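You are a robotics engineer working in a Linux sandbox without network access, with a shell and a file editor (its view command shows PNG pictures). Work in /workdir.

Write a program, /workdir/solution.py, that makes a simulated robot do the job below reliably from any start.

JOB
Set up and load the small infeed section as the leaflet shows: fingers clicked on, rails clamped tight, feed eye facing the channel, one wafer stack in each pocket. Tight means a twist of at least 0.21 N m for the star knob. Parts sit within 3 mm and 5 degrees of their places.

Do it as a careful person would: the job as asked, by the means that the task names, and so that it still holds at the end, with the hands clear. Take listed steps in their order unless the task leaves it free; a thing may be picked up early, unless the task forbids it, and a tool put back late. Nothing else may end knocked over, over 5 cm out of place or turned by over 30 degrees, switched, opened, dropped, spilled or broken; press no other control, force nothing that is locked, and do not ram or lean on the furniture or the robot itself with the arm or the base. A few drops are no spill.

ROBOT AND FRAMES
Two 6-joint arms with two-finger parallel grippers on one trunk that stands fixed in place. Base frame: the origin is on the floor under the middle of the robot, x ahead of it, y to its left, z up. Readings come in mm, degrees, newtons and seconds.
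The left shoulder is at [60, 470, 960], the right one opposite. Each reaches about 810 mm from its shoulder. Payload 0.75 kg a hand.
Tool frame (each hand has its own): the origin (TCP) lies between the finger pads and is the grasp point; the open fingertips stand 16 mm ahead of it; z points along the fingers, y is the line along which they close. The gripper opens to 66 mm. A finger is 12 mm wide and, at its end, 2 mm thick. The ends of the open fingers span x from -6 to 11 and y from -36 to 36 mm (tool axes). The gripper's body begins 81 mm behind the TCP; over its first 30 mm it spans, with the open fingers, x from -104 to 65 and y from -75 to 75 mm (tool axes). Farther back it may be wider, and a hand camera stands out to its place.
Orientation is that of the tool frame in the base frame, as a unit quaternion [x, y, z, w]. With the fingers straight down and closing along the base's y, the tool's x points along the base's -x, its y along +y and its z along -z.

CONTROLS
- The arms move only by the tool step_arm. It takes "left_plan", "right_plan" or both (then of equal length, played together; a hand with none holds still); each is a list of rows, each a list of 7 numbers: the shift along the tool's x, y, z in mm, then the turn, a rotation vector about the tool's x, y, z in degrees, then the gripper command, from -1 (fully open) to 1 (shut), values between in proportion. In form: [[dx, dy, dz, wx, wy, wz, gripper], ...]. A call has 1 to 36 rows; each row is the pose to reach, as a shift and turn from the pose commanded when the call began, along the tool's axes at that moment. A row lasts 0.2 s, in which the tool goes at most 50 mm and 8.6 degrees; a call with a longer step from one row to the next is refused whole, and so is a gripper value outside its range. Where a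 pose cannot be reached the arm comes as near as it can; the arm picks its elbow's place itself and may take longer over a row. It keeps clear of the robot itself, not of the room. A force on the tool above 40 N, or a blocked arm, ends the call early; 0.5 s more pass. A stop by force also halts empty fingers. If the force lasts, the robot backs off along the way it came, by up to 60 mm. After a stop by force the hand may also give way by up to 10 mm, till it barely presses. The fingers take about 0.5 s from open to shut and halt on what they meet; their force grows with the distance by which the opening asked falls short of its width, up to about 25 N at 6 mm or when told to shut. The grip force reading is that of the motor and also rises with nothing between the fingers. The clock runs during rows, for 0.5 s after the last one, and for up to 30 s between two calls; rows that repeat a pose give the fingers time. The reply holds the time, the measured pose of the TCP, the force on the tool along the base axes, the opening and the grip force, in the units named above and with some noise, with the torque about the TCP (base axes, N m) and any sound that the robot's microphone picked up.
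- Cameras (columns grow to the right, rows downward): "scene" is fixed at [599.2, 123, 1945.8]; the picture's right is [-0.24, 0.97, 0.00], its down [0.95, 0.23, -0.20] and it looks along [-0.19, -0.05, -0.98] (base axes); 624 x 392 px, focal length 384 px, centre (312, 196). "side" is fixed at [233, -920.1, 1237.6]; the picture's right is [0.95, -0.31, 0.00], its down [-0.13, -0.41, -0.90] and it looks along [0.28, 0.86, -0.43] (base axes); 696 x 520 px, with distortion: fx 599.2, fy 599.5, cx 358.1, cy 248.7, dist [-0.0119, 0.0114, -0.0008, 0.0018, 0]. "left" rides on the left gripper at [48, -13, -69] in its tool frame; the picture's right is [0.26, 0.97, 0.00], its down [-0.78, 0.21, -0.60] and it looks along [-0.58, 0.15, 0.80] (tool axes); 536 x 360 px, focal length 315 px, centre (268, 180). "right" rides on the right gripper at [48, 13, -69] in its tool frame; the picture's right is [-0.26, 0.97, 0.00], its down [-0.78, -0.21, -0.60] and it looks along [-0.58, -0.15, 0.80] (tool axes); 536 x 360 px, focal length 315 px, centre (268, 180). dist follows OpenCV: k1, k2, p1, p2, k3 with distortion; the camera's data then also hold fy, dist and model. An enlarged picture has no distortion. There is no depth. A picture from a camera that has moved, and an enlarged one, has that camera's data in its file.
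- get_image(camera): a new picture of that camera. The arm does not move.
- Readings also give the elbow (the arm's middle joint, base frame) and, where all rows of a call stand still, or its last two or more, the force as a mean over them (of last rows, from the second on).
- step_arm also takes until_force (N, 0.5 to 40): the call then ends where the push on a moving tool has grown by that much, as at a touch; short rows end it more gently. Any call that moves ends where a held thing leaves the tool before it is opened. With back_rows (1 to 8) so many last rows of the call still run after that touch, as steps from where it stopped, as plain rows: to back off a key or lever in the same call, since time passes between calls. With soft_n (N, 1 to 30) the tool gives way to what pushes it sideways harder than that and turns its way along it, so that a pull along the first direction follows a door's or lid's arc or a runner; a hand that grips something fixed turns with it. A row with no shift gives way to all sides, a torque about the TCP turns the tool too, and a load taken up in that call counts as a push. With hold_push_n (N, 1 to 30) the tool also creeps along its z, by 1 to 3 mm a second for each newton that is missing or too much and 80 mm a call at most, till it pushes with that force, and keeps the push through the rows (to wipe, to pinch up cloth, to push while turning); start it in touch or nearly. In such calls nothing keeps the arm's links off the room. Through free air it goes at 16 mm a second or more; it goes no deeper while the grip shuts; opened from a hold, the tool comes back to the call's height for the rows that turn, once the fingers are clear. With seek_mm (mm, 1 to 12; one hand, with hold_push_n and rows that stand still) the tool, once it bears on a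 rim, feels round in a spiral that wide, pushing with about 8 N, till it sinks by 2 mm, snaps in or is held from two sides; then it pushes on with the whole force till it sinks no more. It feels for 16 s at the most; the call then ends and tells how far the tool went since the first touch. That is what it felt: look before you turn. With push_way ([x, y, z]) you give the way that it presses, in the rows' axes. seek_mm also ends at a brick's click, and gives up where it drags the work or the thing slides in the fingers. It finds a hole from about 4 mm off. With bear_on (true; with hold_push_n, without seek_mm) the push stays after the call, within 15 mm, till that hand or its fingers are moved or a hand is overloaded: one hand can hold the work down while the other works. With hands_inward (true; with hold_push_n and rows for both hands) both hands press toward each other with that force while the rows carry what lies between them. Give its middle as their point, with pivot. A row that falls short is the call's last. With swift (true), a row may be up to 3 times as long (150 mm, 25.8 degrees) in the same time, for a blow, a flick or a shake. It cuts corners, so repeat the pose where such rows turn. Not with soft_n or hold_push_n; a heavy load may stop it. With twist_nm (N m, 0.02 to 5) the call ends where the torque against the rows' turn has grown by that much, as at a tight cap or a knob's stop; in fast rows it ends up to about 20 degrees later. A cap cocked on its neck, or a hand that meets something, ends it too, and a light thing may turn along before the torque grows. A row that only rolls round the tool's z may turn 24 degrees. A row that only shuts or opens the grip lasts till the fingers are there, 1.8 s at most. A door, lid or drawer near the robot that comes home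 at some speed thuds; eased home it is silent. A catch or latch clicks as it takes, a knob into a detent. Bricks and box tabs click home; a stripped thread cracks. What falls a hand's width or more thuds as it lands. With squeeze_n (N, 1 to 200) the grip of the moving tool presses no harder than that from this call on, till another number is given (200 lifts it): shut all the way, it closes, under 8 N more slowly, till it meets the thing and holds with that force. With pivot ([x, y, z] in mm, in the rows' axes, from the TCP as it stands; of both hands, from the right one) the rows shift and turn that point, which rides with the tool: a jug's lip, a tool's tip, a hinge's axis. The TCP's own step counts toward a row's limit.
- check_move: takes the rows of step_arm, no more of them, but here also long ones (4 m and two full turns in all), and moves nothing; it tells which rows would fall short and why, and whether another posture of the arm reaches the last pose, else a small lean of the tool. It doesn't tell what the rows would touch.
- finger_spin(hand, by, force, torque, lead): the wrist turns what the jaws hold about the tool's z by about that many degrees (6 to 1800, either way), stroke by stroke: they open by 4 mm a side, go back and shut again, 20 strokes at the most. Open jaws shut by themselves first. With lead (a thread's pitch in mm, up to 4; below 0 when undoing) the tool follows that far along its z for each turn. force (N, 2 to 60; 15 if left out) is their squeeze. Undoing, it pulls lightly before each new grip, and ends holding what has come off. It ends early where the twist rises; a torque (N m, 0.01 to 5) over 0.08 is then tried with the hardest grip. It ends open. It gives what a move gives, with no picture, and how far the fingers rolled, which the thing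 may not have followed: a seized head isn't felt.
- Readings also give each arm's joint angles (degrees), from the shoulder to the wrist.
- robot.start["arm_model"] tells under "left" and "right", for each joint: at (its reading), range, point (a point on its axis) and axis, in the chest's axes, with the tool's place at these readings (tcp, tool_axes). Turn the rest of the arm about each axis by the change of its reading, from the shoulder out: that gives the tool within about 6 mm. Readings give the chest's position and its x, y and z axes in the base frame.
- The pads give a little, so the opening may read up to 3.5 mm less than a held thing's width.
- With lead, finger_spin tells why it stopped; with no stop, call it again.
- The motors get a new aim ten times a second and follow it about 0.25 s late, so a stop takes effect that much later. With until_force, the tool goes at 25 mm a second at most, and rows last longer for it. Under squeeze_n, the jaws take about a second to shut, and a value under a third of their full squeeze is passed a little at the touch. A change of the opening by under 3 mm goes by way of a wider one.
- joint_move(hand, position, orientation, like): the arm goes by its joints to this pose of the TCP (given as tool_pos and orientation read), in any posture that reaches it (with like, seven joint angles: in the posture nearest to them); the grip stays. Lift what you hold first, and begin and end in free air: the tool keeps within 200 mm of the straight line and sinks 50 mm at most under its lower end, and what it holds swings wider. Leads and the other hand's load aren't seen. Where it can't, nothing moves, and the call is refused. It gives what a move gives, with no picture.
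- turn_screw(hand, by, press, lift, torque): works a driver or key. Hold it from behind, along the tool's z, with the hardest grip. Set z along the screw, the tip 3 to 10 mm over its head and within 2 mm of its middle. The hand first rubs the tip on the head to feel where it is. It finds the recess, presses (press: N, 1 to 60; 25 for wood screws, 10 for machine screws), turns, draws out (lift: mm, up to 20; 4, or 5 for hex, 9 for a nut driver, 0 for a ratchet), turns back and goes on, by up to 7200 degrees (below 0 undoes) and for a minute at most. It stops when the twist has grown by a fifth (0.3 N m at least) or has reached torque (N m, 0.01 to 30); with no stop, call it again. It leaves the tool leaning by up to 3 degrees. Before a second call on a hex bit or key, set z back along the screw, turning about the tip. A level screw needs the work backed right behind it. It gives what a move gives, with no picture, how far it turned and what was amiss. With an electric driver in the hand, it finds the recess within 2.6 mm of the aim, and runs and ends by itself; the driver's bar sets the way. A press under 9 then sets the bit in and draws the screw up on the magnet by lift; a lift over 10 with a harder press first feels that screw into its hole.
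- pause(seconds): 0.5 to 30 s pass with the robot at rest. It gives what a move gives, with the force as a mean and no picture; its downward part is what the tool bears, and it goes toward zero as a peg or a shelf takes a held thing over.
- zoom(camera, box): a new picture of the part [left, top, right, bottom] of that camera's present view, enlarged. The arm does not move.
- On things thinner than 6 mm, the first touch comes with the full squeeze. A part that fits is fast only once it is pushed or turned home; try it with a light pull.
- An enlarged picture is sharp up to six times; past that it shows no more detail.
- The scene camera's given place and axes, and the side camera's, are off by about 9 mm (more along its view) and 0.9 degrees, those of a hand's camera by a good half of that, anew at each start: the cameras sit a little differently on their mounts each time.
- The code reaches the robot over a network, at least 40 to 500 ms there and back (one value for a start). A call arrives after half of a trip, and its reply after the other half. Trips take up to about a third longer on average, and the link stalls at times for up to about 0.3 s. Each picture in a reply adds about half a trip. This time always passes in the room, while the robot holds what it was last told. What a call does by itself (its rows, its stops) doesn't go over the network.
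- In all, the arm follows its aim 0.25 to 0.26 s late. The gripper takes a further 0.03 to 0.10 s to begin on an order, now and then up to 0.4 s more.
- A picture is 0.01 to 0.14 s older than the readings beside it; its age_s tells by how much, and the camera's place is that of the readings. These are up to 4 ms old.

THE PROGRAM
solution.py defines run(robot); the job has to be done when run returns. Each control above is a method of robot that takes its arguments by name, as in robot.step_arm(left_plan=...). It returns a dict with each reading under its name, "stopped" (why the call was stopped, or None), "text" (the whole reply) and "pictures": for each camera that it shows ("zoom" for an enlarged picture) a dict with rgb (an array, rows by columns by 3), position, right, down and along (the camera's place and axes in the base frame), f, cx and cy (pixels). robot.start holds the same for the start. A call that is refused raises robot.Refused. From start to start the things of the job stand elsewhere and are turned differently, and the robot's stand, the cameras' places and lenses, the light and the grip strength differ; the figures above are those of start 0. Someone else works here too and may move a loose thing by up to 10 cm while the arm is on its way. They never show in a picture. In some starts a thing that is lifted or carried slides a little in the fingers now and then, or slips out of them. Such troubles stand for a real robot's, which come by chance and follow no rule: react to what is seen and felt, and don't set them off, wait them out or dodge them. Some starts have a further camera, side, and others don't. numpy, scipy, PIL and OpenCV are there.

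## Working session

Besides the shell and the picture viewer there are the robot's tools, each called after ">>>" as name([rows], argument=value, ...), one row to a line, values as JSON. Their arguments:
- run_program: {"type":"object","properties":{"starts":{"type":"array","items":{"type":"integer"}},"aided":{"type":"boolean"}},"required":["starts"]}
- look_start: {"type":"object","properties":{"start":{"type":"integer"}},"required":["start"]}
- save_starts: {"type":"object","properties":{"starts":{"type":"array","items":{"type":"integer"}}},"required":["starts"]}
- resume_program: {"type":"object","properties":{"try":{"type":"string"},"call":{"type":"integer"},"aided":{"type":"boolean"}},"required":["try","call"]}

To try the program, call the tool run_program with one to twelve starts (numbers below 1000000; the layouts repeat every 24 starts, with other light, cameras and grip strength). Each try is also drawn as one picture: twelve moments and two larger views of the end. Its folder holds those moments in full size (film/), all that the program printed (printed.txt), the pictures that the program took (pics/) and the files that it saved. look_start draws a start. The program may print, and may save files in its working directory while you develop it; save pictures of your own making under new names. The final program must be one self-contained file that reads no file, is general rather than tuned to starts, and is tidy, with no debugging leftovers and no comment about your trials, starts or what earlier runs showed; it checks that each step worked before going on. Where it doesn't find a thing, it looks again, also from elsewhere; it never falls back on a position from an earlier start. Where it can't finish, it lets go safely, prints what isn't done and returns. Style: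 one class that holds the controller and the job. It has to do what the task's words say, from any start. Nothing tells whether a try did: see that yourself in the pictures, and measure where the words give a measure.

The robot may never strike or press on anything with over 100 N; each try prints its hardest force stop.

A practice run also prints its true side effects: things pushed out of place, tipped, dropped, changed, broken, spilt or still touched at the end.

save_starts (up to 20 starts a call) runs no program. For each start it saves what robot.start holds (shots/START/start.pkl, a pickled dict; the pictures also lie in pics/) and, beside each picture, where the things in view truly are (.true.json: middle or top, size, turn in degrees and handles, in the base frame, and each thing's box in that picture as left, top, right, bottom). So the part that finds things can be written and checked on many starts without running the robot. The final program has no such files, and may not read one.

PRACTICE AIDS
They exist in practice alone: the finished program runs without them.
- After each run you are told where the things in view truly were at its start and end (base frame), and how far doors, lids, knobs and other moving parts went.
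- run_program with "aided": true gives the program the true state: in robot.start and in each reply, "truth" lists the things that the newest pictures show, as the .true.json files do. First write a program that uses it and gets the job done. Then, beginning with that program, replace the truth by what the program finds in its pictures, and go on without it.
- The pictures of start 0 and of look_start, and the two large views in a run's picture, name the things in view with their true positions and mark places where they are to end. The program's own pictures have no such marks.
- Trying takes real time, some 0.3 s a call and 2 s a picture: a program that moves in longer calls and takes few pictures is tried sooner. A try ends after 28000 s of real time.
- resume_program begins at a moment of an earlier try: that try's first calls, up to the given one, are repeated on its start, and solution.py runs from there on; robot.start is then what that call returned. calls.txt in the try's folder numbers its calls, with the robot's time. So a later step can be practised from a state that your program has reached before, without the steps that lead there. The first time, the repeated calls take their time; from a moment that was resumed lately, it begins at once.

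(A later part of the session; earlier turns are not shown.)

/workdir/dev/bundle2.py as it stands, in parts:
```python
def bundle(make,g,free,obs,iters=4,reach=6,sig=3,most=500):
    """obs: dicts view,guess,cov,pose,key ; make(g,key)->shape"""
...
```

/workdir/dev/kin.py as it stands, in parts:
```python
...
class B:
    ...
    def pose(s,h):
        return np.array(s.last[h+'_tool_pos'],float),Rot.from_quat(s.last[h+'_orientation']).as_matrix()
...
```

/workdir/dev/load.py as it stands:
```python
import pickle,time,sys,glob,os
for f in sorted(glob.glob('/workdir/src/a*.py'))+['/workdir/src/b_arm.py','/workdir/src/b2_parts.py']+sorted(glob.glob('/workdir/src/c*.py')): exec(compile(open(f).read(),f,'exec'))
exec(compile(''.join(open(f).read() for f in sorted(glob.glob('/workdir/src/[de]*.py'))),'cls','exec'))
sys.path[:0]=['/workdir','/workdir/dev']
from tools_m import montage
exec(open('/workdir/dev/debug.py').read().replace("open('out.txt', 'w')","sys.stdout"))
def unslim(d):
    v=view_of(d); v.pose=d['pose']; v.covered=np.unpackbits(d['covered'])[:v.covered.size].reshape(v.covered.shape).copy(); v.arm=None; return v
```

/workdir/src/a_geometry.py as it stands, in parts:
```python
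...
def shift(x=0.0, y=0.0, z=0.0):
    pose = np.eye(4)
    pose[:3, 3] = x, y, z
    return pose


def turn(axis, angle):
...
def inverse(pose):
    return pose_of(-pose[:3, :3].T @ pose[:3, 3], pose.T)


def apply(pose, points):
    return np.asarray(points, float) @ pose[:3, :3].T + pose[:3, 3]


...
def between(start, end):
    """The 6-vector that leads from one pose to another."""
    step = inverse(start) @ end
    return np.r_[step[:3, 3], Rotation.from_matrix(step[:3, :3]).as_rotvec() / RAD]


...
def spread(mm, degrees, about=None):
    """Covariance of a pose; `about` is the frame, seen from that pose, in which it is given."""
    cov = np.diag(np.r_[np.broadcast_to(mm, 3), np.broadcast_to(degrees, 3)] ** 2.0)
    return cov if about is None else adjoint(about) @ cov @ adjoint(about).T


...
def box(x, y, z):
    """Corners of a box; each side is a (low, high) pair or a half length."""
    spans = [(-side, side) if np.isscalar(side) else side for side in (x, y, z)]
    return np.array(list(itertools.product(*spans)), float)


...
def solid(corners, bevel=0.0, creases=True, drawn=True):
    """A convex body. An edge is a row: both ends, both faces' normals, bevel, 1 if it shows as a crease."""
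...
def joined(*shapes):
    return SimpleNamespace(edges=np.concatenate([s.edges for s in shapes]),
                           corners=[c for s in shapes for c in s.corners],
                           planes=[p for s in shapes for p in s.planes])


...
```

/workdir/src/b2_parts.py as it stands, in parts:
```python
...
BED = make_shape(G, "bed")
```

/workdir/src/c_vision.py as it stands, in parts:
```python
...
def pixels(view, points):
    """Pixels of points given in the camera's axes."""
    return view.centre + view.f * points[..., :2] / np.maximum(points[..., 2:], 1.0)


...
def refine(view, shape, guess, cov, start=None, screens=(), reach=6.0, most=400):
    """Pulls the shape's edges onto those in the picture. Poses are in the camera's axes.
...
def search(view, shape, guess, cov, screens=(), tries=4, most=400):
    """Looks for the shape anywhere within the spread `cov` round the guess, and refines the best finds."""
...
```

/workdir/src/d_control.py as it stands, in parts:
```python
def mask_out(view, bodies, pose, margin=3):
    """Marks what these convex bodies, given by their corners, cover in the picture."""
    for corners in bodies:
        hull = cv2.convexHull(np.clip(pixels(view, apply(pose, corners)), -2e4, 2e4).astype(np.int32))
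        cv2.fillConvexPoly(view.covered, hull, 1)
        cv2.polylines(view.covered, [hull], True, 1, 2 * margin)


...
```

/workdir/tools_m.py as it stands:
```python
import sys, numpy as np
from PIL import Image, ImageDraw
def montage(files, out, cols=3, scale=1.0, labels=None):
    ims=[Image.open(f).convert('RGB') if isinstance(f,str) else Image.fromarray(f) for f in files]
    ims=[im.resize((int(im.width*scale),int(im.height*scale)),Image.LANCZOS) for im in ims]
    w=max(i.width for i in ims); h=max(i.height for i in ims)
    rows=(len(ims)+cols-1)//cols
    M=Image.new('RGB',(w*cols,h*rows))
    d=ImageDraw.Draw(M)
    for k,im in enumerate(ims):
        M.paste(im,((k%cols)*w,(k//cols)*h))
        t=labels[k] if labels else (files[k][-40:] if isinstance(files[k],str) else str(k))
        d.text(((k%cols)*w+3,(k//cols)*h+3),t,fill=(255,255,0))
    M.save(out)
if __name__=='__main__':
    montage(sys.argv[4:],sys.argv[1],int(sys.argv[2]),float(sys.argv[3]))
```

View /workdir/tmp/m1.png

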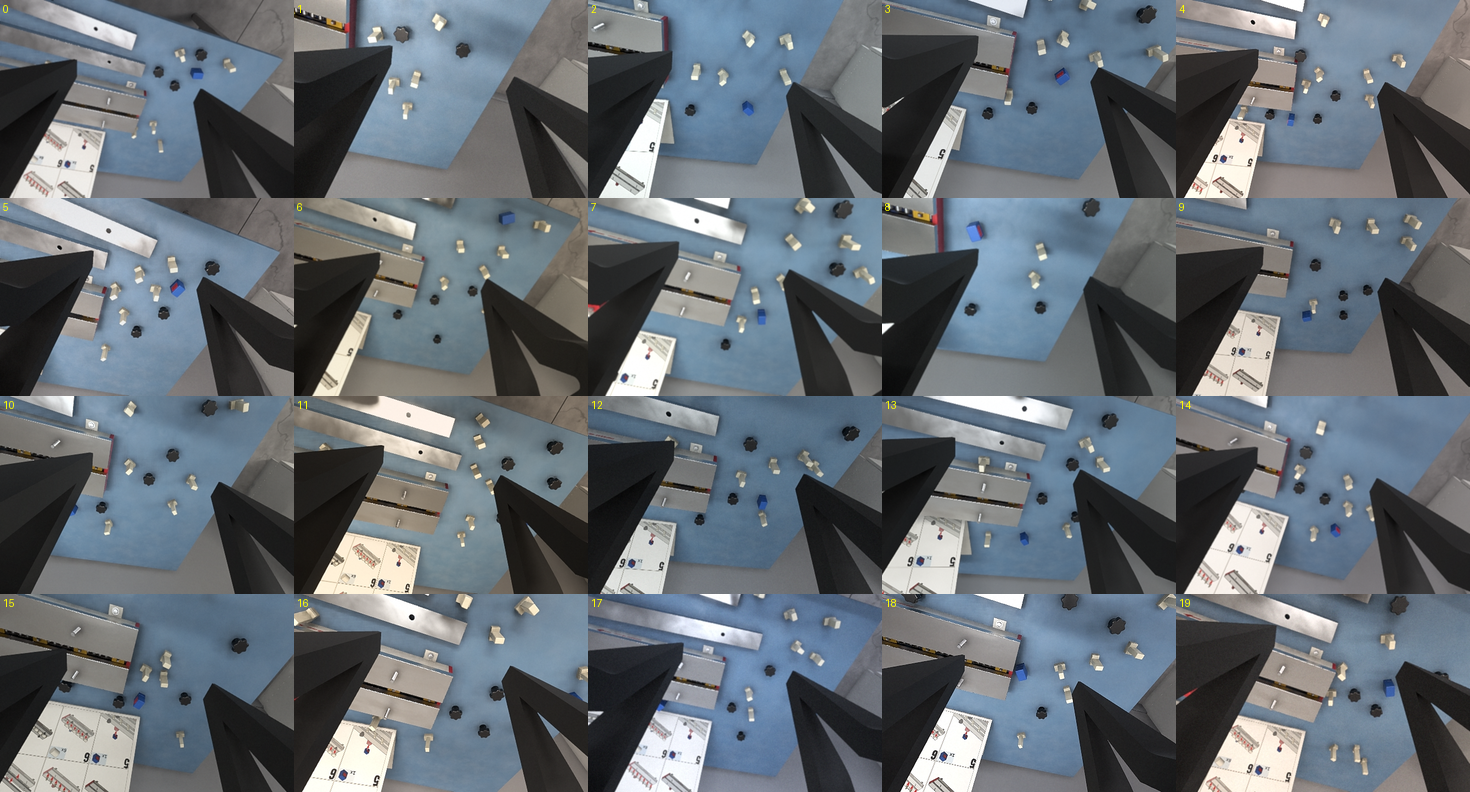

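```bash
cd /workdir && cat > dev/t14.py <<'E'
exec(open('/workdir/dev/load.py').read())
def ramp(v,a,b): return np.clip((v-a)/(b-a),0,1)
fs=[]
for k in range(20):
    s=pickle.load(open(f'shots/{k}/start.pkl','rb'))
    p=s['pictures']['left' if k%4 else 'right']; tone=np.log(cv2.GaussianBlur(p['rgb'].astype(np.float32),(0,0),.8)+12)
    bl=tone[...,2]-tone[...,0]; m=bl>np.quantile(bl,.85); tab=np.median(tone[m],0); print(k,np.exp(tab)-12, round(tab[2]-tab[0],2),end='; ')
    r,g,b=np.moveaxis(tone-tab,-1,0)
    grey=ramp(r-b,.17,.33); dark=ramp(-(g+r)/2,.15,.4)
    red=ramp(r-g,.55,.8); blue=ramp(b-g,.14,.26)
    im=np.dstack([grey*(1-dark)*(1-red)]*3)*255+(grey*dark*(1-red))[...,None]*[0,160,0]+red[...,None]*[255,0,0]+blue[...,None]*[60,60,255]
    cv2.imwrite(f'tmp/c{k}.png',np.clip(im,0,255).astype(np.uint8)[...,::-1]); fs.append(f'tmp/c{k}.png')
montage(fs,'tmp/m1.png',5,0.55,[str(k) for k in range(20)])
E
python dev/t14.py
```

```text
0 [ 89.51 101.24 115.96] 0.23; 1 [120.51 144.55 164.41] 0.29; 2 [ 97.73 128.41 157.84] 0.44; 3 [ 91.23 116.81 141.26] 0.4; 4 [71.6  88.33 99.17] 0.29; 5 [116.88 140.04 162.45] 0.3; 6 [106.72 126.75 136.52] 0.22; 7 [107.76 136.08 157.76] 0.35; 8 [ 96.13 115.66 132.81] 0.29; 9 [ 91.83 111.04 130.03] 0.31; 10 [104.31 130.67 153.17] 0.35; 11 [112.64 131.44 140.07] 0.2; 12 [ 78.05  92.85 106.49] 0.27; 13 [ 93.7  120.56 145.56] 0.4; 14 [ 99.04 121.2  146.14] 0.35; 15 [ 86.97 109.15 130.06] 0.36; 16 [ 85.07  99.36 113.23] 0.25; 17 [ 95.77 124.14 160.16] 0.47; 18 [107.92 133.99 162.01] 0.37; 19 [107.21 126.77 146.4 ] 0.28; 
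```

View /workdir/tmp/m1.png

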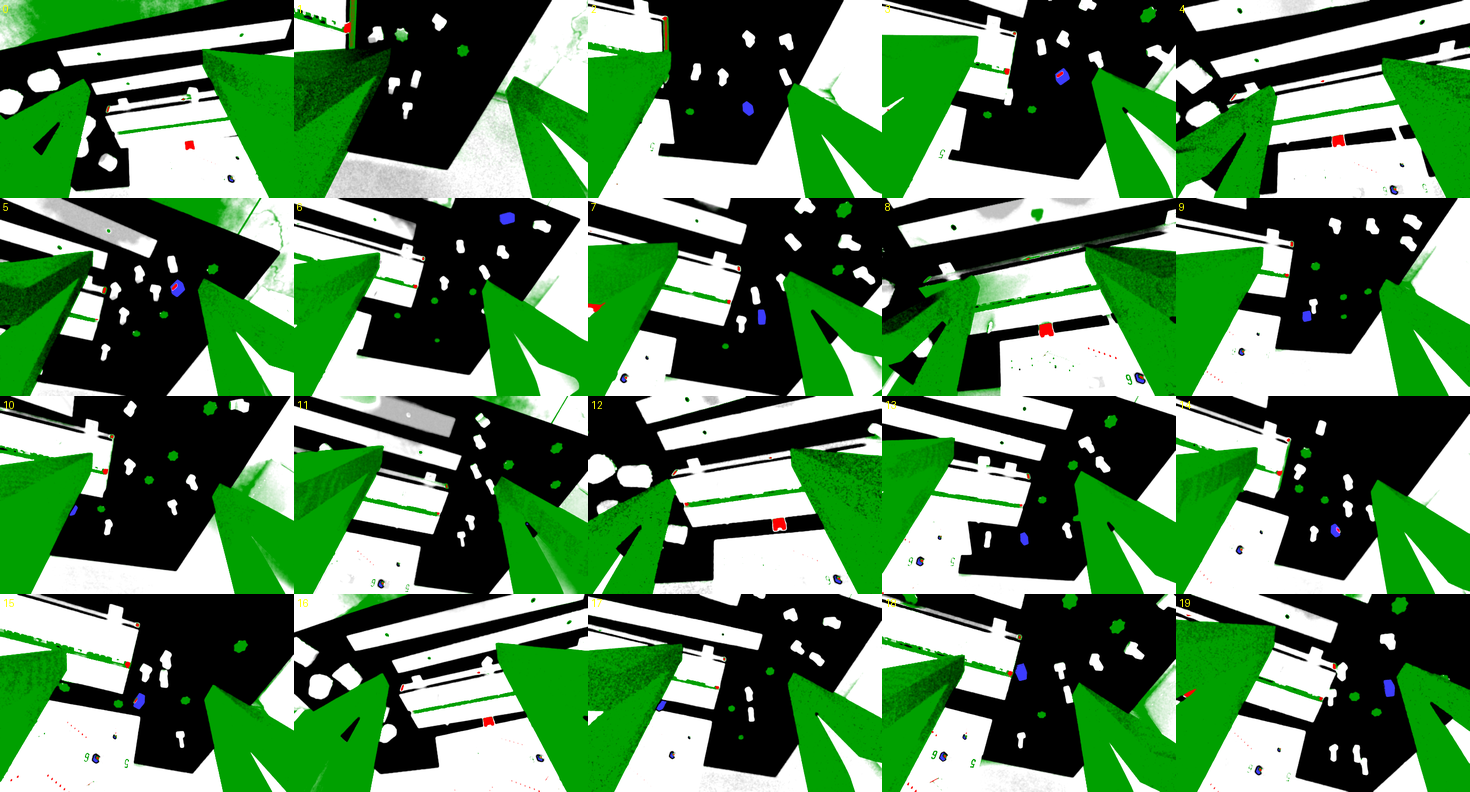

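```bash
cd /workdir && cat > dev/t15.py <<'E'
exec(open('/workdir/dev/load.py').read())
D=pickle.load(open('runs/012_start6/data.pkl','rb')); print(type(D), D.keys() if isinstance(D,dict) else len(D))
V=D if isinstance(D,list) else [v for v in (D.values() if isinstance(D,dict) else D) if isinstance(v,list) and isinstance(v[0],dict) and 'rgb' in v[0]][0]
wide=None; fs=[]
for i,d in enumerate(V):
    if d['f']<320: wide=d; print(i,'wide',d['hand'],d['rgb'].mean((0,1)))
    elif wide is not None and np.linalg.norm(wide['position']-d['position'])<1:
        s=wide['f']/d['f']; x0=wide['cx']-d['cx']*s; y0=wide['cy']-d['cy']*s
        print(i,'  zoom',round(1/s,1),d['rgb'].mean((0,1)),d['rgb'].mean((0,1))/wide['rgb'][int(round(y0)):int(y0+d['rgb'].shape[0]*s),int(round(x0)):int(x0+d['rgb'].shape[1]*s)].mean((0,1)))
    cv2.imwrite(f'tmp/c{i}.png',d['rgb'][...,::-1]); fs.append(f'tmp/c{i}.png')
montage(fs[:48],'tmp/m1.png',8,0.33,[str(k) for k in range(48)])
E
python dev/t15.py | head -50
```

```text
<class 'dict'> dict_keys(['data', 'truth', 'bed', 'errors'])
0 wide left [85.52 84.7  80.45]
1 wide left [114.36 109.86  99.45]
2 wide left [86.86 90.49 88.9 ]
3 wide left [101.63 100.15  93.32]
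4 wide left [104.35 101.82  94.19]
5 wide left [99.24 97.63 91.97]
6 wide left [108.11 104.79  97.76]
7 wide left [101.21 102.81  98.16]
8 wide right [105.15 104.49  97.95]
9 wide right [129.66 124.32 110.96]
10 wide right [104.48 105.13  99.63]
11 wide right [83.77 80.32 73.89]
12 wide right [110.66 106.71  96.73]
13 wide right [99.57 97.31 88.78]
14 wide right [113.42 112.1  103.13]
15 wide right [90.97 90.39 84.38]
16 wide left [101.89 103.26  98.47]
17   zoom 2.5 [102.42  95.18  85.41] [0.9  0.9  0.89]
18 wide left [95.76 99.91 97.13]
19   zoom 2.5 [112.11 107.99  98.63] [1.09 1.09 1.09]
20 wide left [100.71  96.58  87.47]
21   zoom 2.5 [114.71 105.25  89.38] [1.11 1.11 1.1 ]
22 wide left [96.79 93.54 85.45]
23   zoom 2.5 [115.48 106.76  92.16] [1.08 1.08 1.08]
24 wide left [113.64 109.59  99.85]
26 wide left [102.85  97.15  86.01]
27   zoom 2.5 [113.75 105.32  90.69] [1.1 1.1 1.1]
28 wide left [89.63 87.06 80.28]
29   zoom 3.1 [116.65 109.54  96.83] [0.93 0.93 0.93]
30 wide left [108.26 102.18  90.93]
31   zoom 3.2 [128.29 119.37 103.7 ] [1.05 1.05 1.06]
32 wide left [99.22 97.09 89.83]
33   zoom 2.1 [94.83 92.37 83.48] [1.01 1.01 1.01]
34 wide left [93.65 95.03 90.13]
35   zoom 2.0 [104.31 103.28  95.28] [0.96 0.96 0.96]
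36 wide left [100.45 100.14  94.79]
37   zoom 2.0 [122.46 118.01 107.46] [1.05 1.05 1.05]
38 wide left [101.13  99.51  93.41]
39   zoom 2.1 [104.99 101.87  94.28] [0.73 0.73 0.72]
40 wide left [98.85 92.69 82.47]
41   zoom 3.9 [127.85 110.64 102.28] [1.06 1.06 1.06]
42 wide left [103.56  96.79  85.9 ]
43   zoom 3.9 [148.07 128.21 117.52] [1.13 1.12 1.12]
44 wide left [95.75 96.61 92.62]
45   zoom 3.2 [123.06 122.76 115.89] [0.81 0.8  0.78]
46 wide left [107.33 112.95 111.83]
47   zoom 3.1 [111.9  111.76 105.94] [0.72 0.72 0.71]
48 wide left [85.05 84.1  78.93]
49   zoom 3.2 [109.1  117.5  117.91] [0.93 0.93 0.93]
```

View /workdir/tmp/m1.png

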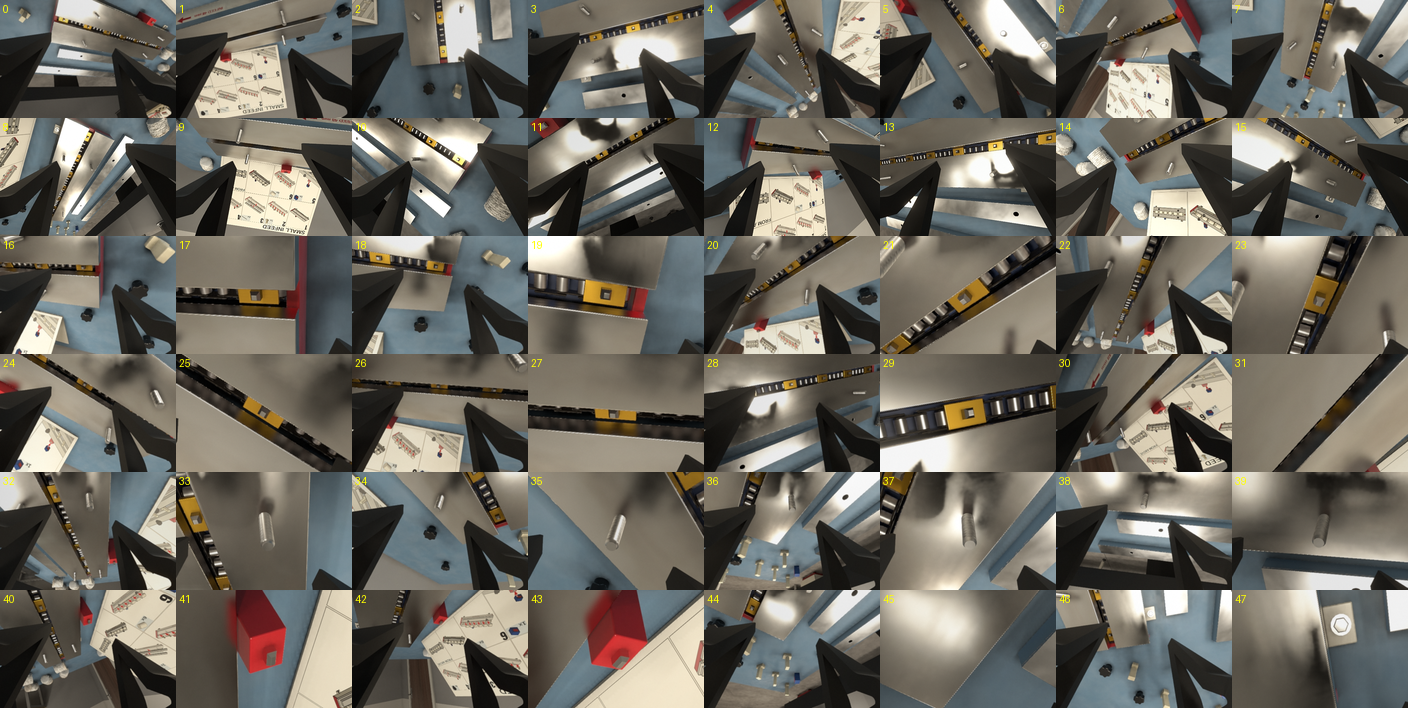

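```bash
cd /workdir && cat dev/bundle2.py && python - <<'E'
exec(open('/workdir/dev/load.py').read())
D=pickle.load(open('runs/012_start6/data.pkl','rb')); V=D['data']; print(len(V),V[0].keys(),D['bed'])
print([(i,d.get('kind',d.get('tag'))) for i,d in enumerate(V)][48:])
E2=pickle.load(open('runs/015_start6/data.pkl','rb')); E2=E2 if isinstance(E2,list) else E2['data']; print([(i,d.get('kind',d.get('tag'))) for i,d in enumerate(E2)],E2[0].keys())
fs=[f'tmp/c{i}.png' for i in (1,6,9,42)]
for i,d in enumerate(E2[:5]): cv2.imwrite(f'tmp/e{i}.png',d['rgb'][...,::-1]); fs.append(f'tmp/e{i}.png')
montage(fs,'tmp/m1.png',3,1,['']*9)
E
```

```text
def bundle(make,g,free,obs,iters=4,reach=6,sig=3,most=500):
    """obs: dicts view,guess,cov,pose,key ; make(g,key)->shape"""
    g=dict(g); g0=dict(g)
    for it in range(iters):
        H=np.eye(len(free))/sig**2; b=np.array([(g0[k]-g[k])/sig**2 for k in free]); cache={}; sup=[]
        for o in obs:
            key=o.get('key')
            if key not in cache:
                S=make(g,key); D=[]
                for k in free:
                    E=make({**g,k:g[k]+.02},key).edges[:,:6]; E=np.r_[E,E[:,[3,4,5,0,1,2]]]
                    j=np.argmin(((S.edges[:,None,:6]-E[None])**2).sum(-1),1); d=(E[j]-S.edges[:,:6])/.02; d[abs(d).max(1)>20]=0; D.append(d)
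                cache[key]=S,np.array(D)
            S,D=cache[key]; v=o['view']
            fit=refine(v,S,o['guess'],o['cov'],o['pose'],reach=reach if it<iters-1 else 3,most=most); o['pose']=fit.pose; o['fit']=fit; sup.append(fit.support)
            if not fit.count: continue
            uv,n,J=edge_lines(v,fit.pose,fit.points,fit.way)
            w=max(3,reach*(1-it/(iters-1)))
            gap,st=nearest_edges(v,uv,n,w); gap=np.where(st>0,gap,0)
            A=S.edges[:,:3]; d=S.edges[:,3:6]-A
            t=np.clip(((fit.points[:,None]-A)*d).sum(-1)/(d*d).sum(1),0,1)
            dist=np.linalg.norm(fit.points[:,None]-A-t[...,None]*d,axis=-1)+10*(1-abs(fit.way@unit(d).T)); j=dist.argmin(1); t=t[np.arange(len(j)),j][:,None]
            Jg=((D[:,j,:3]*(1-t)+D[:,j,3:]*t)*J[:,:3]).sum(-1).T
            noise=np.hypot(.5,.1*np.linalg.norm(J[:,:3],axis=1))
            W=st/(1+(gap/(w/2.5))**2)**2/noise**2*.3
            P=np.linalg.inv(o['cov']); Hpp=J.T@(W[:,None]*J)+P; Hgp=Jg.T@(W[:,None]*J); bp=J.T@(W*gap)-P@between(o['guess'],fit.pose)
            H+=Jg.T@(W[:,None]*Jg)-Hgp@np.linalg.solve(Hpp,Hgp.T); b+=Jg.T@(W*gap)-Hgp@np.linalg.solve(Hpp,bp)
        x=np.linalg.solve(H,b)
        for k,dx in zip(free,x): g[k]+=dx
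    print(np.mean(sup),' '.join(f'{k}={g[k]:.2f}({s:.2f})' for k,s in zip(free,np.sqrt(np.diag(np.linalg.inv(H))))))
    return g
116 dict_keys(['rgb', 'f', 'cx', 'cy', 'position', 'right', 'down', 'along', 'pose', 'covered', 'hand', 'joints', 'kind', 'fit']) [[  1.    -0.    -0.   503.9 ]
 [  0.     1.     0.   -70.92]
 [  0.    -0.     1.   741.  ]
 [  0.     0.     0.     1.  ]]
[(48, 'wide'), (49, 'zoom'), (50, 'wide'), (51, 'zoom'), (52, 'wide'), (53, 'zoom'), (54, 'wide'), (55, 'zoom'), (56, 'wide'), (57, 'zoom'), (58, 'wide'), (59, 'zoom'), (60, 'wide'), (61, 'zoom'), (62, 'wide'), (63, 'zoom'), (64, 'wide'), (65, 'zoom'), (66, 'wide'), (67, 'zoom'), (68, 'bed'), (69, 'bedzoom'), (70, 'bed'), (71, 'bedzoom'), (72, 'bed'), (73, 'bedzoom'), (74, 'bed'), (75, 'bedzoom'), (76, 'bed'), (77, 'bedzoom'), (78, 'bed'), (79, 'bedzoom'), (80, 'bed'), (81, 'bedzoom'), (82, 'bed'), (83, 'bedzoom'), (84, 'bed'), (85, 'bedzoom'), (86, 'bed'), (87, 'bedzoom'), (88, 'bed'), (89, 'bedzoom'), (90, 'bed'), (91, 'bedzoom'), (92, 'bed'), (93, 'bedzoom'), (94, 'bed'), (95, 'bedzoom'), (96, 'bed'), (97, 'bedzoom'), (98, 'bed'), (99, 'bedzoom'), (100, 'wide'), (101, 'zoom'), (102, 'wide'), (103, 'zoom'), (104, 'wide'), (105, 'zoom'), (106, 'wide'), (107, 'zoom'), (108, 'wide'), (109, 'zoom'), (110, 'wide'), (111, 'zoom'), (112, 'wide'), (113, 'zoom'), (114, 'wide'), (115, 'zoom')]
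[(0, 'eye'), (1, 'eye'), (2, 'eye'), (3, 'eye'), (4, 'eye'), (5, 'eye'), (6, 'knob'), (7, 'knob'), (8, 'knob'), (9, 'knob')] dict_keys(['rgb', 'f', 'cx', 'cy', 'position', 'right', 'down', 'along', 'pose', 'covered', 'hand', 'joints', 'kind'])
```

View /workdir/tmp/m1.png

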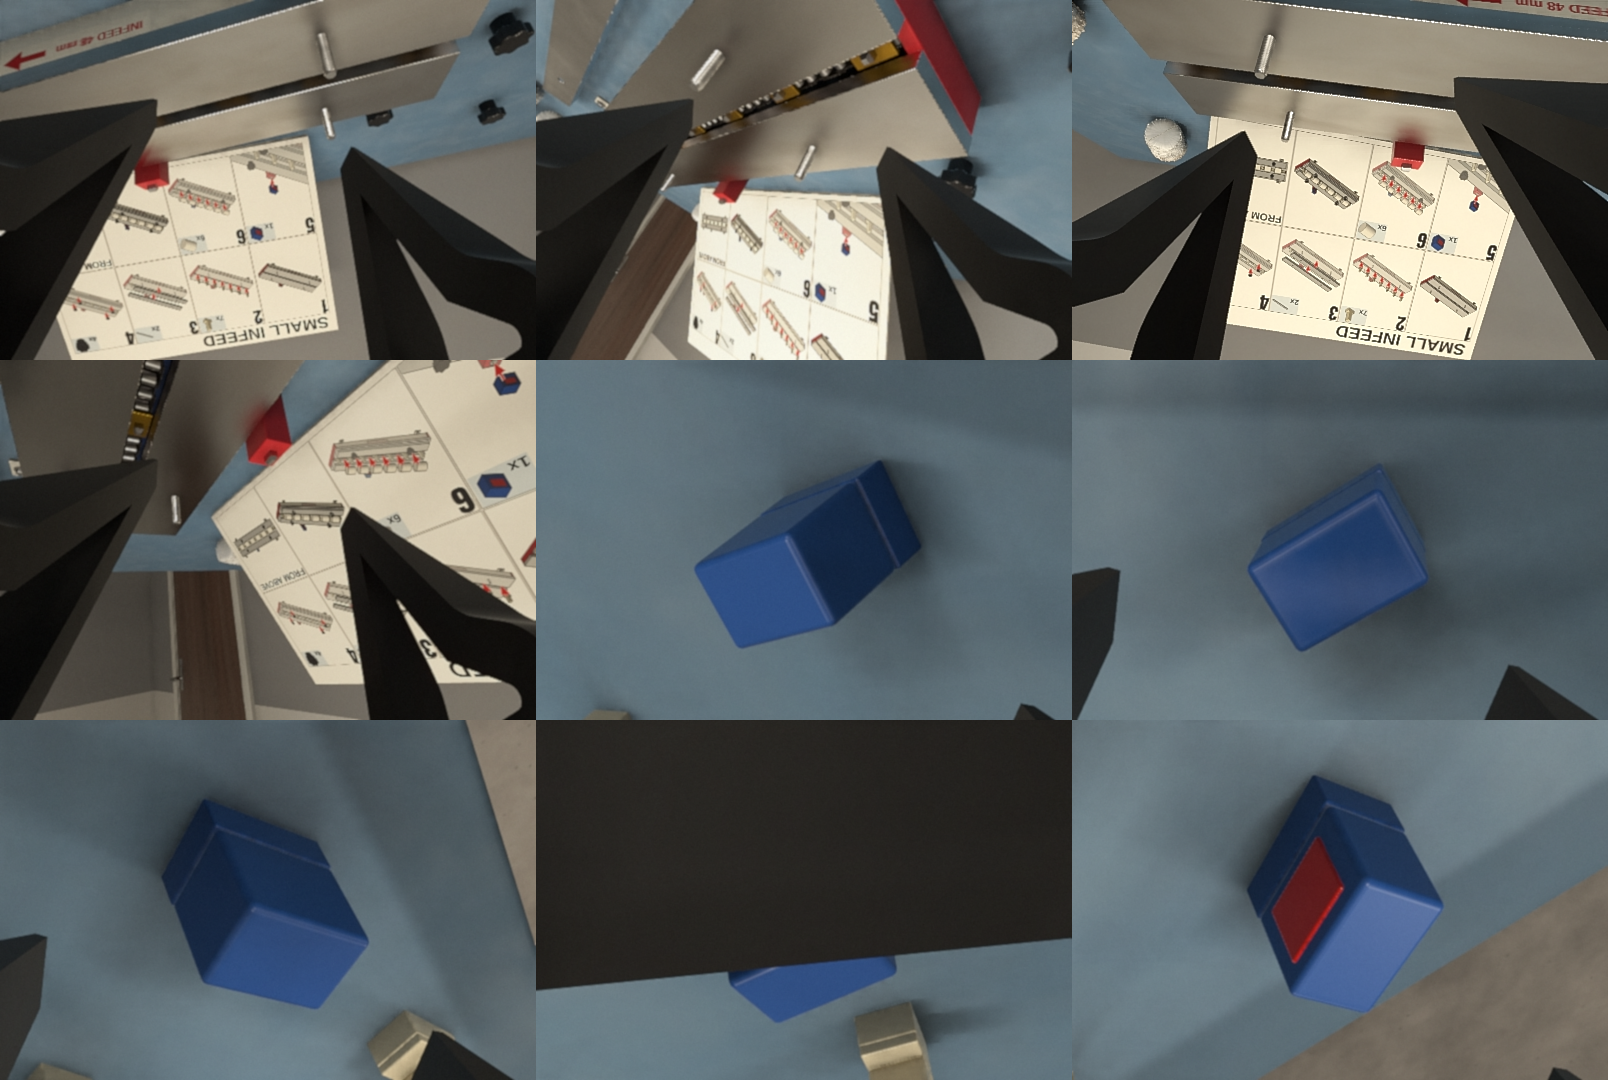

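```bash
cd /workdir && cat > dev/t16.py <<'E'
exec(open('/workdir/dev/load.py').read()); exec(open('/workdir/dev/bundle2.py').read())
from scipy.optimize import least_squares
D=pickle.load(open('runs/012_start6/data.pkl','rb')); V=D['data']
obs=[(1,(308,137),1,0),(1,(338,329),1,1),(6,(166,188),-1,0),(6,(151,338),-1,1),(42,(212,157),-1,0),(42,(315,324),-1,1),(9,(399,362),1,1)]
U={i:unslim(V[i]) for i in range(len(V)) if V[i]['f']<320}
def res(p):
    T=shift(p[0],p[1],740)@turn('z',p[2])
    return np.concatenate([pixels(U[i],apply(inverse(U[i].pose)@T,[t*p[4],s*p[3],p[5]+t*(p[6]-p[5])]))-uv for i,uv,s,t in obs])
r=least_squares(res,[620,-70,0,215,200,5,220]); print(r.x,r.fun); p=r.x; T=shift(p[0],p[1],740)@turn('z',p[2])
def mk(g,k):
    return solid(np.array([[x,y,z] for y in (-g['w'],g['w']) for x,z in ((0,g['z0']),(g['d'],g['z1']),(g['d']+2,g['z1']-2),(2,g['z0']-2))]))
g=dict(w=p[3],d=p[4],z0=p[5],z1=p[6]); O=[]
for i,v in U.items():
    mask_out(v,BED.corners,inverse(v.pose)@D['bed'])
    f=refine(v,mk(g,0),inverse(v.pose)@T,spread(2,.3))
    if f.count>60 and f.support>.6: O.append(dict(view=v,guess=inverse(v.pose)@T,cov=spread(1.5,.2),pose=f.pose))
print(len(O)); bundle(mk,g,['w','d','z0','z1'],O)
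# eye
E2=pickle.load(open('runs/015_start6/data.pkl','rb')); E2=E2 if isinstance(E2,list) else E2['data']
def me(g,k):
    return joined(solid(box(g['ex'],g['ey'],(0,g['eh'])),1.0),solid(box((g['ex']-1,g['ex']+g['lx']),g['lr'],(g['lz'],g['lz2']))))
g=dict(ex=9.3,ey=13.8,eh=31.8,lx=1,lr=9,lz=15,lz2=27); T=shift(275,347,740)@turn('z',-149); O=[]
for i in (0,1,2,4,5):
    v=unslim(E2[i]); f=search(v,me(g,0),inverse(v.pose)@T,spread((2,2,.5),(.2,.2,3))); print(i,f.support,between(T,v.pose@f.pose))
    O.append(dict(view=v,guess=f.pose,cov=spread((1,1,.3),(.2,.2,2)),pose=f.pose))
bundle(me,g,list(g),O)
E
python dev/t16.py
```

```text
[ 643.39 -134.71   -5.31  189.89  134.01   14.77  257.35] [-1.18  0.9   1.22 -2.31  1.42  3.7   1.54  4.51 -2.69 -2.29 -3.09 -1.67 -0.3   1.47]
7
0.8682598859215818 w=191.84(0.63) d=136.40(1.37) z0=16.39(0.69) z1=259.57(1.18)
0 0.8166666666666667 [-0.41 -1.08  0.11  0.05 -0.05 -0.18]
1 0.7905027932960894 [ 0.85 -0.5  -0.31  0.02  0.   -0.24]
2 0.7262569832402235 [ 0.78  0.98  0.07  0.01 -0.03 -0.59]
4 0.8971631205673759 [-0.21  0.5   0.29  0.02  0.05 -0.83]
5 0.8854166666666666 [-1.06 -1.17  0.    0.06 -0.01 -0.97]
0.8223309401879634 ex=9.26(0.02) ey=13.69(0.02) eh=32.20(0.06) lx=1.13(0.08) lr=7.71(0.33) lz=16.30(0.45) lz2=25.98(0.65)
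```

```bash
cd /workdir; cut -c1-230 runs/017_start6/out.txt | grep -v "^('" | head -50; grep -n -i "snap\|pop" runs/014_start6/out.txt runs/013_start6/out.txt | cut -c1-260 | head
```

```text
  start 490.9 pos [-0.33  0.33 -0.7 ] [-0.04 -0.19 -0.1 ] F [-4.9, 4.8, -2.2] T [-0.17, -0.07, -0.01] op 44.2 0.1  
  end 495.8 pos [-0.41 -0.43 -1.77] [-0.05  0.1   0.09] F [2.4, -2.6, -0.7] T [-0.16, -0.09, 0.01] op 29.4 12.9  
  start 500.7 pos [0.23 0.74 1.24] [ 0.06  0.01 -0.03] F [-9.2, 8.9, -3.0] T [-0.18, -0.12, 0.02] op 44.2 0.1  
  end 505.6 pos [-1.   -0.77  1.26] [ 0.03 -0.1  -0.01] F [-3.0, 2.3, -0.4] T [-0.28, -0.25, 0.03] op 29.4 12.9  
  start 510.3 pos [ 0.05 -0.8   0.59] [0.27 0.18 0.19] F [6.7, -6.6, -0.7] T [0.0, -0.05, 0.01] op 44.2 0.0  
  end 515.2 pos [-0.25 -0.32 -0.32] [-0.04  0.1  -0.12] F [7.8, -8.4, -0.5] T [0.1, 0.3, 0.14] op 29.4 12.9  
  start 519.9 pos [ 0.51 -0.08  1.78] [ 0.26 -0.08  0.13] F [-2.6, 2.1, -1.6] T [-0.11, -0.15, 0.02] op 44.2 0.2  
  end 524.9 pos [ 0.47 -0.14  1.08] [-0.11  0.03 -0.25] F [9.3, -9.6, 1.6] T [0.17, 0.3, 0.08] op 29.4 13.0  
  start 529.4 pos [ 0.93 -0.27  1.59] [0.25 0.02 0.17] F [8.3, -7.0, 0.1] T [0.24, 0.27, -0.01] op 44.2 0.0  
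  end 534.3 pos [ 0.35 -0.08  0.82] [-0.16  0.29  0.07] F [-12.4, 13.2, -1.2] T [-0.32, -0.35, -0.02] op 29.4 15.8  
  start 539.0 pos [ 1.58 -0.07  1.76] [ 0.3  -0.04 -0.05] F [9.8, -7.8, 0.6] T [0.17, 0.29, -0.01] op 44.2 0.1  
  end 546.0 pos [-8.11 -1.43  0.54] [ 0.56 -1.11 -0.75] F [-15.8, 11.2, 0.3] T [-0.26, -0.2, 0.31] op 28.1 9.1  
  start 550.7 pos [ 1.83 -0.2   2.14] [0.32 0.08 0.19] F [8.8, -8.4, -0.6] T [0.18, 0.25, 0.04] op 44.2 0.0  
  end 554.6 pos [14.99 -3.63  2.85] [  -2.4    -1.12 -154.32] F [8.0, -6.2, -0.8] T [0.06, 0.07, -0.14] op 27.6 10.5 stopped in row 7 (left hand): the torque grew by the amount asked; the commanded pose is now the measured one ['s
  pause 555.7 pos [15.04 -3.51  2.86] [  -2.35   -1.23 -154.48] F [8.3, -6.9, 0.8] T [0.24, 0.09, -0.08] op 27.6 6.2  
CHECKPOINT turned 246 561.3
  shut 562.9 pos [ 1.13 -0.34  1.38] [ 0.43 -0.2   0.  ] F [-1.9, 1.7, -0.7] T [-0.23, -0.22, 0.02] op 28.9 33.4  
  twist 2 564.1 pos [ 1.22 -0.33  1.39] [ 0.44 -0.2   0.3 ] F [-6.8, 5.3, 2.0] T [0.0, -0.02, 0.42] op 28.9 33.3  
  twist 4 565.6 pos [ 1.46 -0.4   1.39] [ 0.43 -0.22  2.29] F [-14.8, 14.8, -1.1] T [-0.32, -0.37, 0.46] op 28.6 32.7  
  twist 6 567.1 pos [ 1.59 -0.48  1.4 ] [ 0.47 -0.12  3.61] F [-3.1, 5.0, 1.9] T [-0.04, -0.07, 0.56] op 28.6 32.4  
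  twist 8 568.5 pos [ 1.58 -0.78  1.35] [ 0.24 -0.06  5.63] F [-2.0, 2.6, 2.5] T [0.15, 0.11, 0.64] op 28.6 32.5  
  twist 10 570.0 pos [ 1.72 -0.78  1.37] [ 0.25 -0.06  7.32] F [-10.3, 10.5, 2.9] T [0.02, -0.12, 0.67] op 28.6 32.9  
  twist 13 571.5 pos [ 1.52 -0.95  1.25] [ 0.27  0.02 10.29] F [3.5, -2.9, 6.7] T [0.2, 0.12, 0.69] op 28.9 32.7  
  twist 16 573.0 pos [ 0.97 -1.2   1.42] [ 0.19 -0.07 13.61] F [-8.2, 7.2, 1.1] T [-0.53, -0.27, 0.69] op 29.1 33.1  
  twist 20 574.4 pos [ 1.4  -0.86  1.08] [ 0.16 -0.17 17.82] F [-14.7, 13.6, 1.5] T [-0.17, -0.05, 0.62] op 29.1 33.1  
  twist 25 575.9 pos [ 1.05 -0.99  1.1 ] [ 0.13 -0.16 23.14] F [-10.4, 10.3, 2.2] T [-0.03, -0.17, 0.51] op 29.1 33.2  
  twist 30 577.4 pos [ 0.19 -1.16  1.3 ] [-0.12  0.15 28.72] F [-17.0, 17.4, 1.0] T [-0.32, -0.28, 0.4] op 28.9 33.7  
  twist 36 578.8 pos [ 0.62 -1.35  1.24] [-0.09 -0.06 33.71] F [-12.0, 12.9, 2.9] T [-0.01, 0.17, 0.61] op 28.6 32.4  
  twist 42 580.3 pos [ 1.13 -1.94  1.1 ] [ 0.05 -0.03 39.46] F [-18.3, 17.8, 1.6] T [-0.28, -0.19, 0.62] op 29.1 32.8  
  twist 50 581.8 pos [ 1.39 -2.88  0.74] [ 0.21 -0.26 47.78] F [2.6, -2.5, 5.5] T [0.06, 0.34, 0.62] op 29.1 33.7  
  twist 60 583.5 pos [ 0.58 -3.94  0.79] [-0.05 -0.13 58.36] F [-15.3, 15.0, 0.9] T [-0.44, -0.17, 0.4] op 28.9 32.9  
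  twist 70 585.1 pos [-0.52 -3.96  0.89] [ 0.12 -0.15 67.5 ] F [17.2, -17.1, -1.4] T [0.09, 0.39, 0.68] op 29.1 33.1  
  twist 80 586.8 pos [-0.76 -3.54  0.86] [-0.06 -0.04 77.94] F [-16.0, 16.5, 0.6] T [-0.4, -0.09, 0.54] op 29.1 33.5  
({'step_arm': (48, 88), 'zoom': (23, 11), 'pause': (1, 1), 'joint_move': (1, 0)}, 101, 1)
runs/013_start6/out.txt:17:  press 0 182.6 pos [-0.3   0.05  0.85] [-0.03 -0.18  0.07] F [5.6, -4.3, 9.8] T [0.24, 0.39, 0.16] op 8.8 32.9  ['heard: snap']
runs/013_start6/out.txt:26:  pull 2 192.2 pos [-0.01 -0.46  4.56] [ 0.23  0.11 -0.07] F [-4.2, 3.4, -7.7] T [-0.1, -0.24, -0.05] op 8.8 33.0  ['heard: pop']
runs/013_start6/out.txt:45:  seek 237.4 pos [-0.14 -0.44  0.67] [ 0.1  -0.25 -0.03] F [-3.9, 3.3, -0.4] T [-0.24, -0.35, -0.13] op 8.8 32.8 stopped in row 3 (left hand): it sank and bears again, or is held from two sides; the commanded pose is now the measured
runs/013_start6/out.txt:49:  pull 2 241.8 pos [ 0.04 -0.65  3.35] [ 0.15 -0.34  0.  ] F [-1.1, -0.1, -7.9] T [-0.17, -0.14, -0.12] op 8.8 33.0  ['heard: pop']
runs/013_start6/out.txt:69:  press 3 288.1 pos [ 0.26 -0.17  0.42] [ 0.01 -0.04  0.14] F [-4.0, 8.2, 7.6] T [-0.13, -0.34, -0.23] op 8.8 32.8  ['heard: snap']
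runs/013_start6/out.txt:76:  relax 295.4 pos [ 0.23 -0.14  1.74] [ 0.17  0.1  -0.06] F [-8.0, 13.0, 0.5] T [-0.2, 0.0, -0.2] op 8.8 32.8  ['heard: pop']
```

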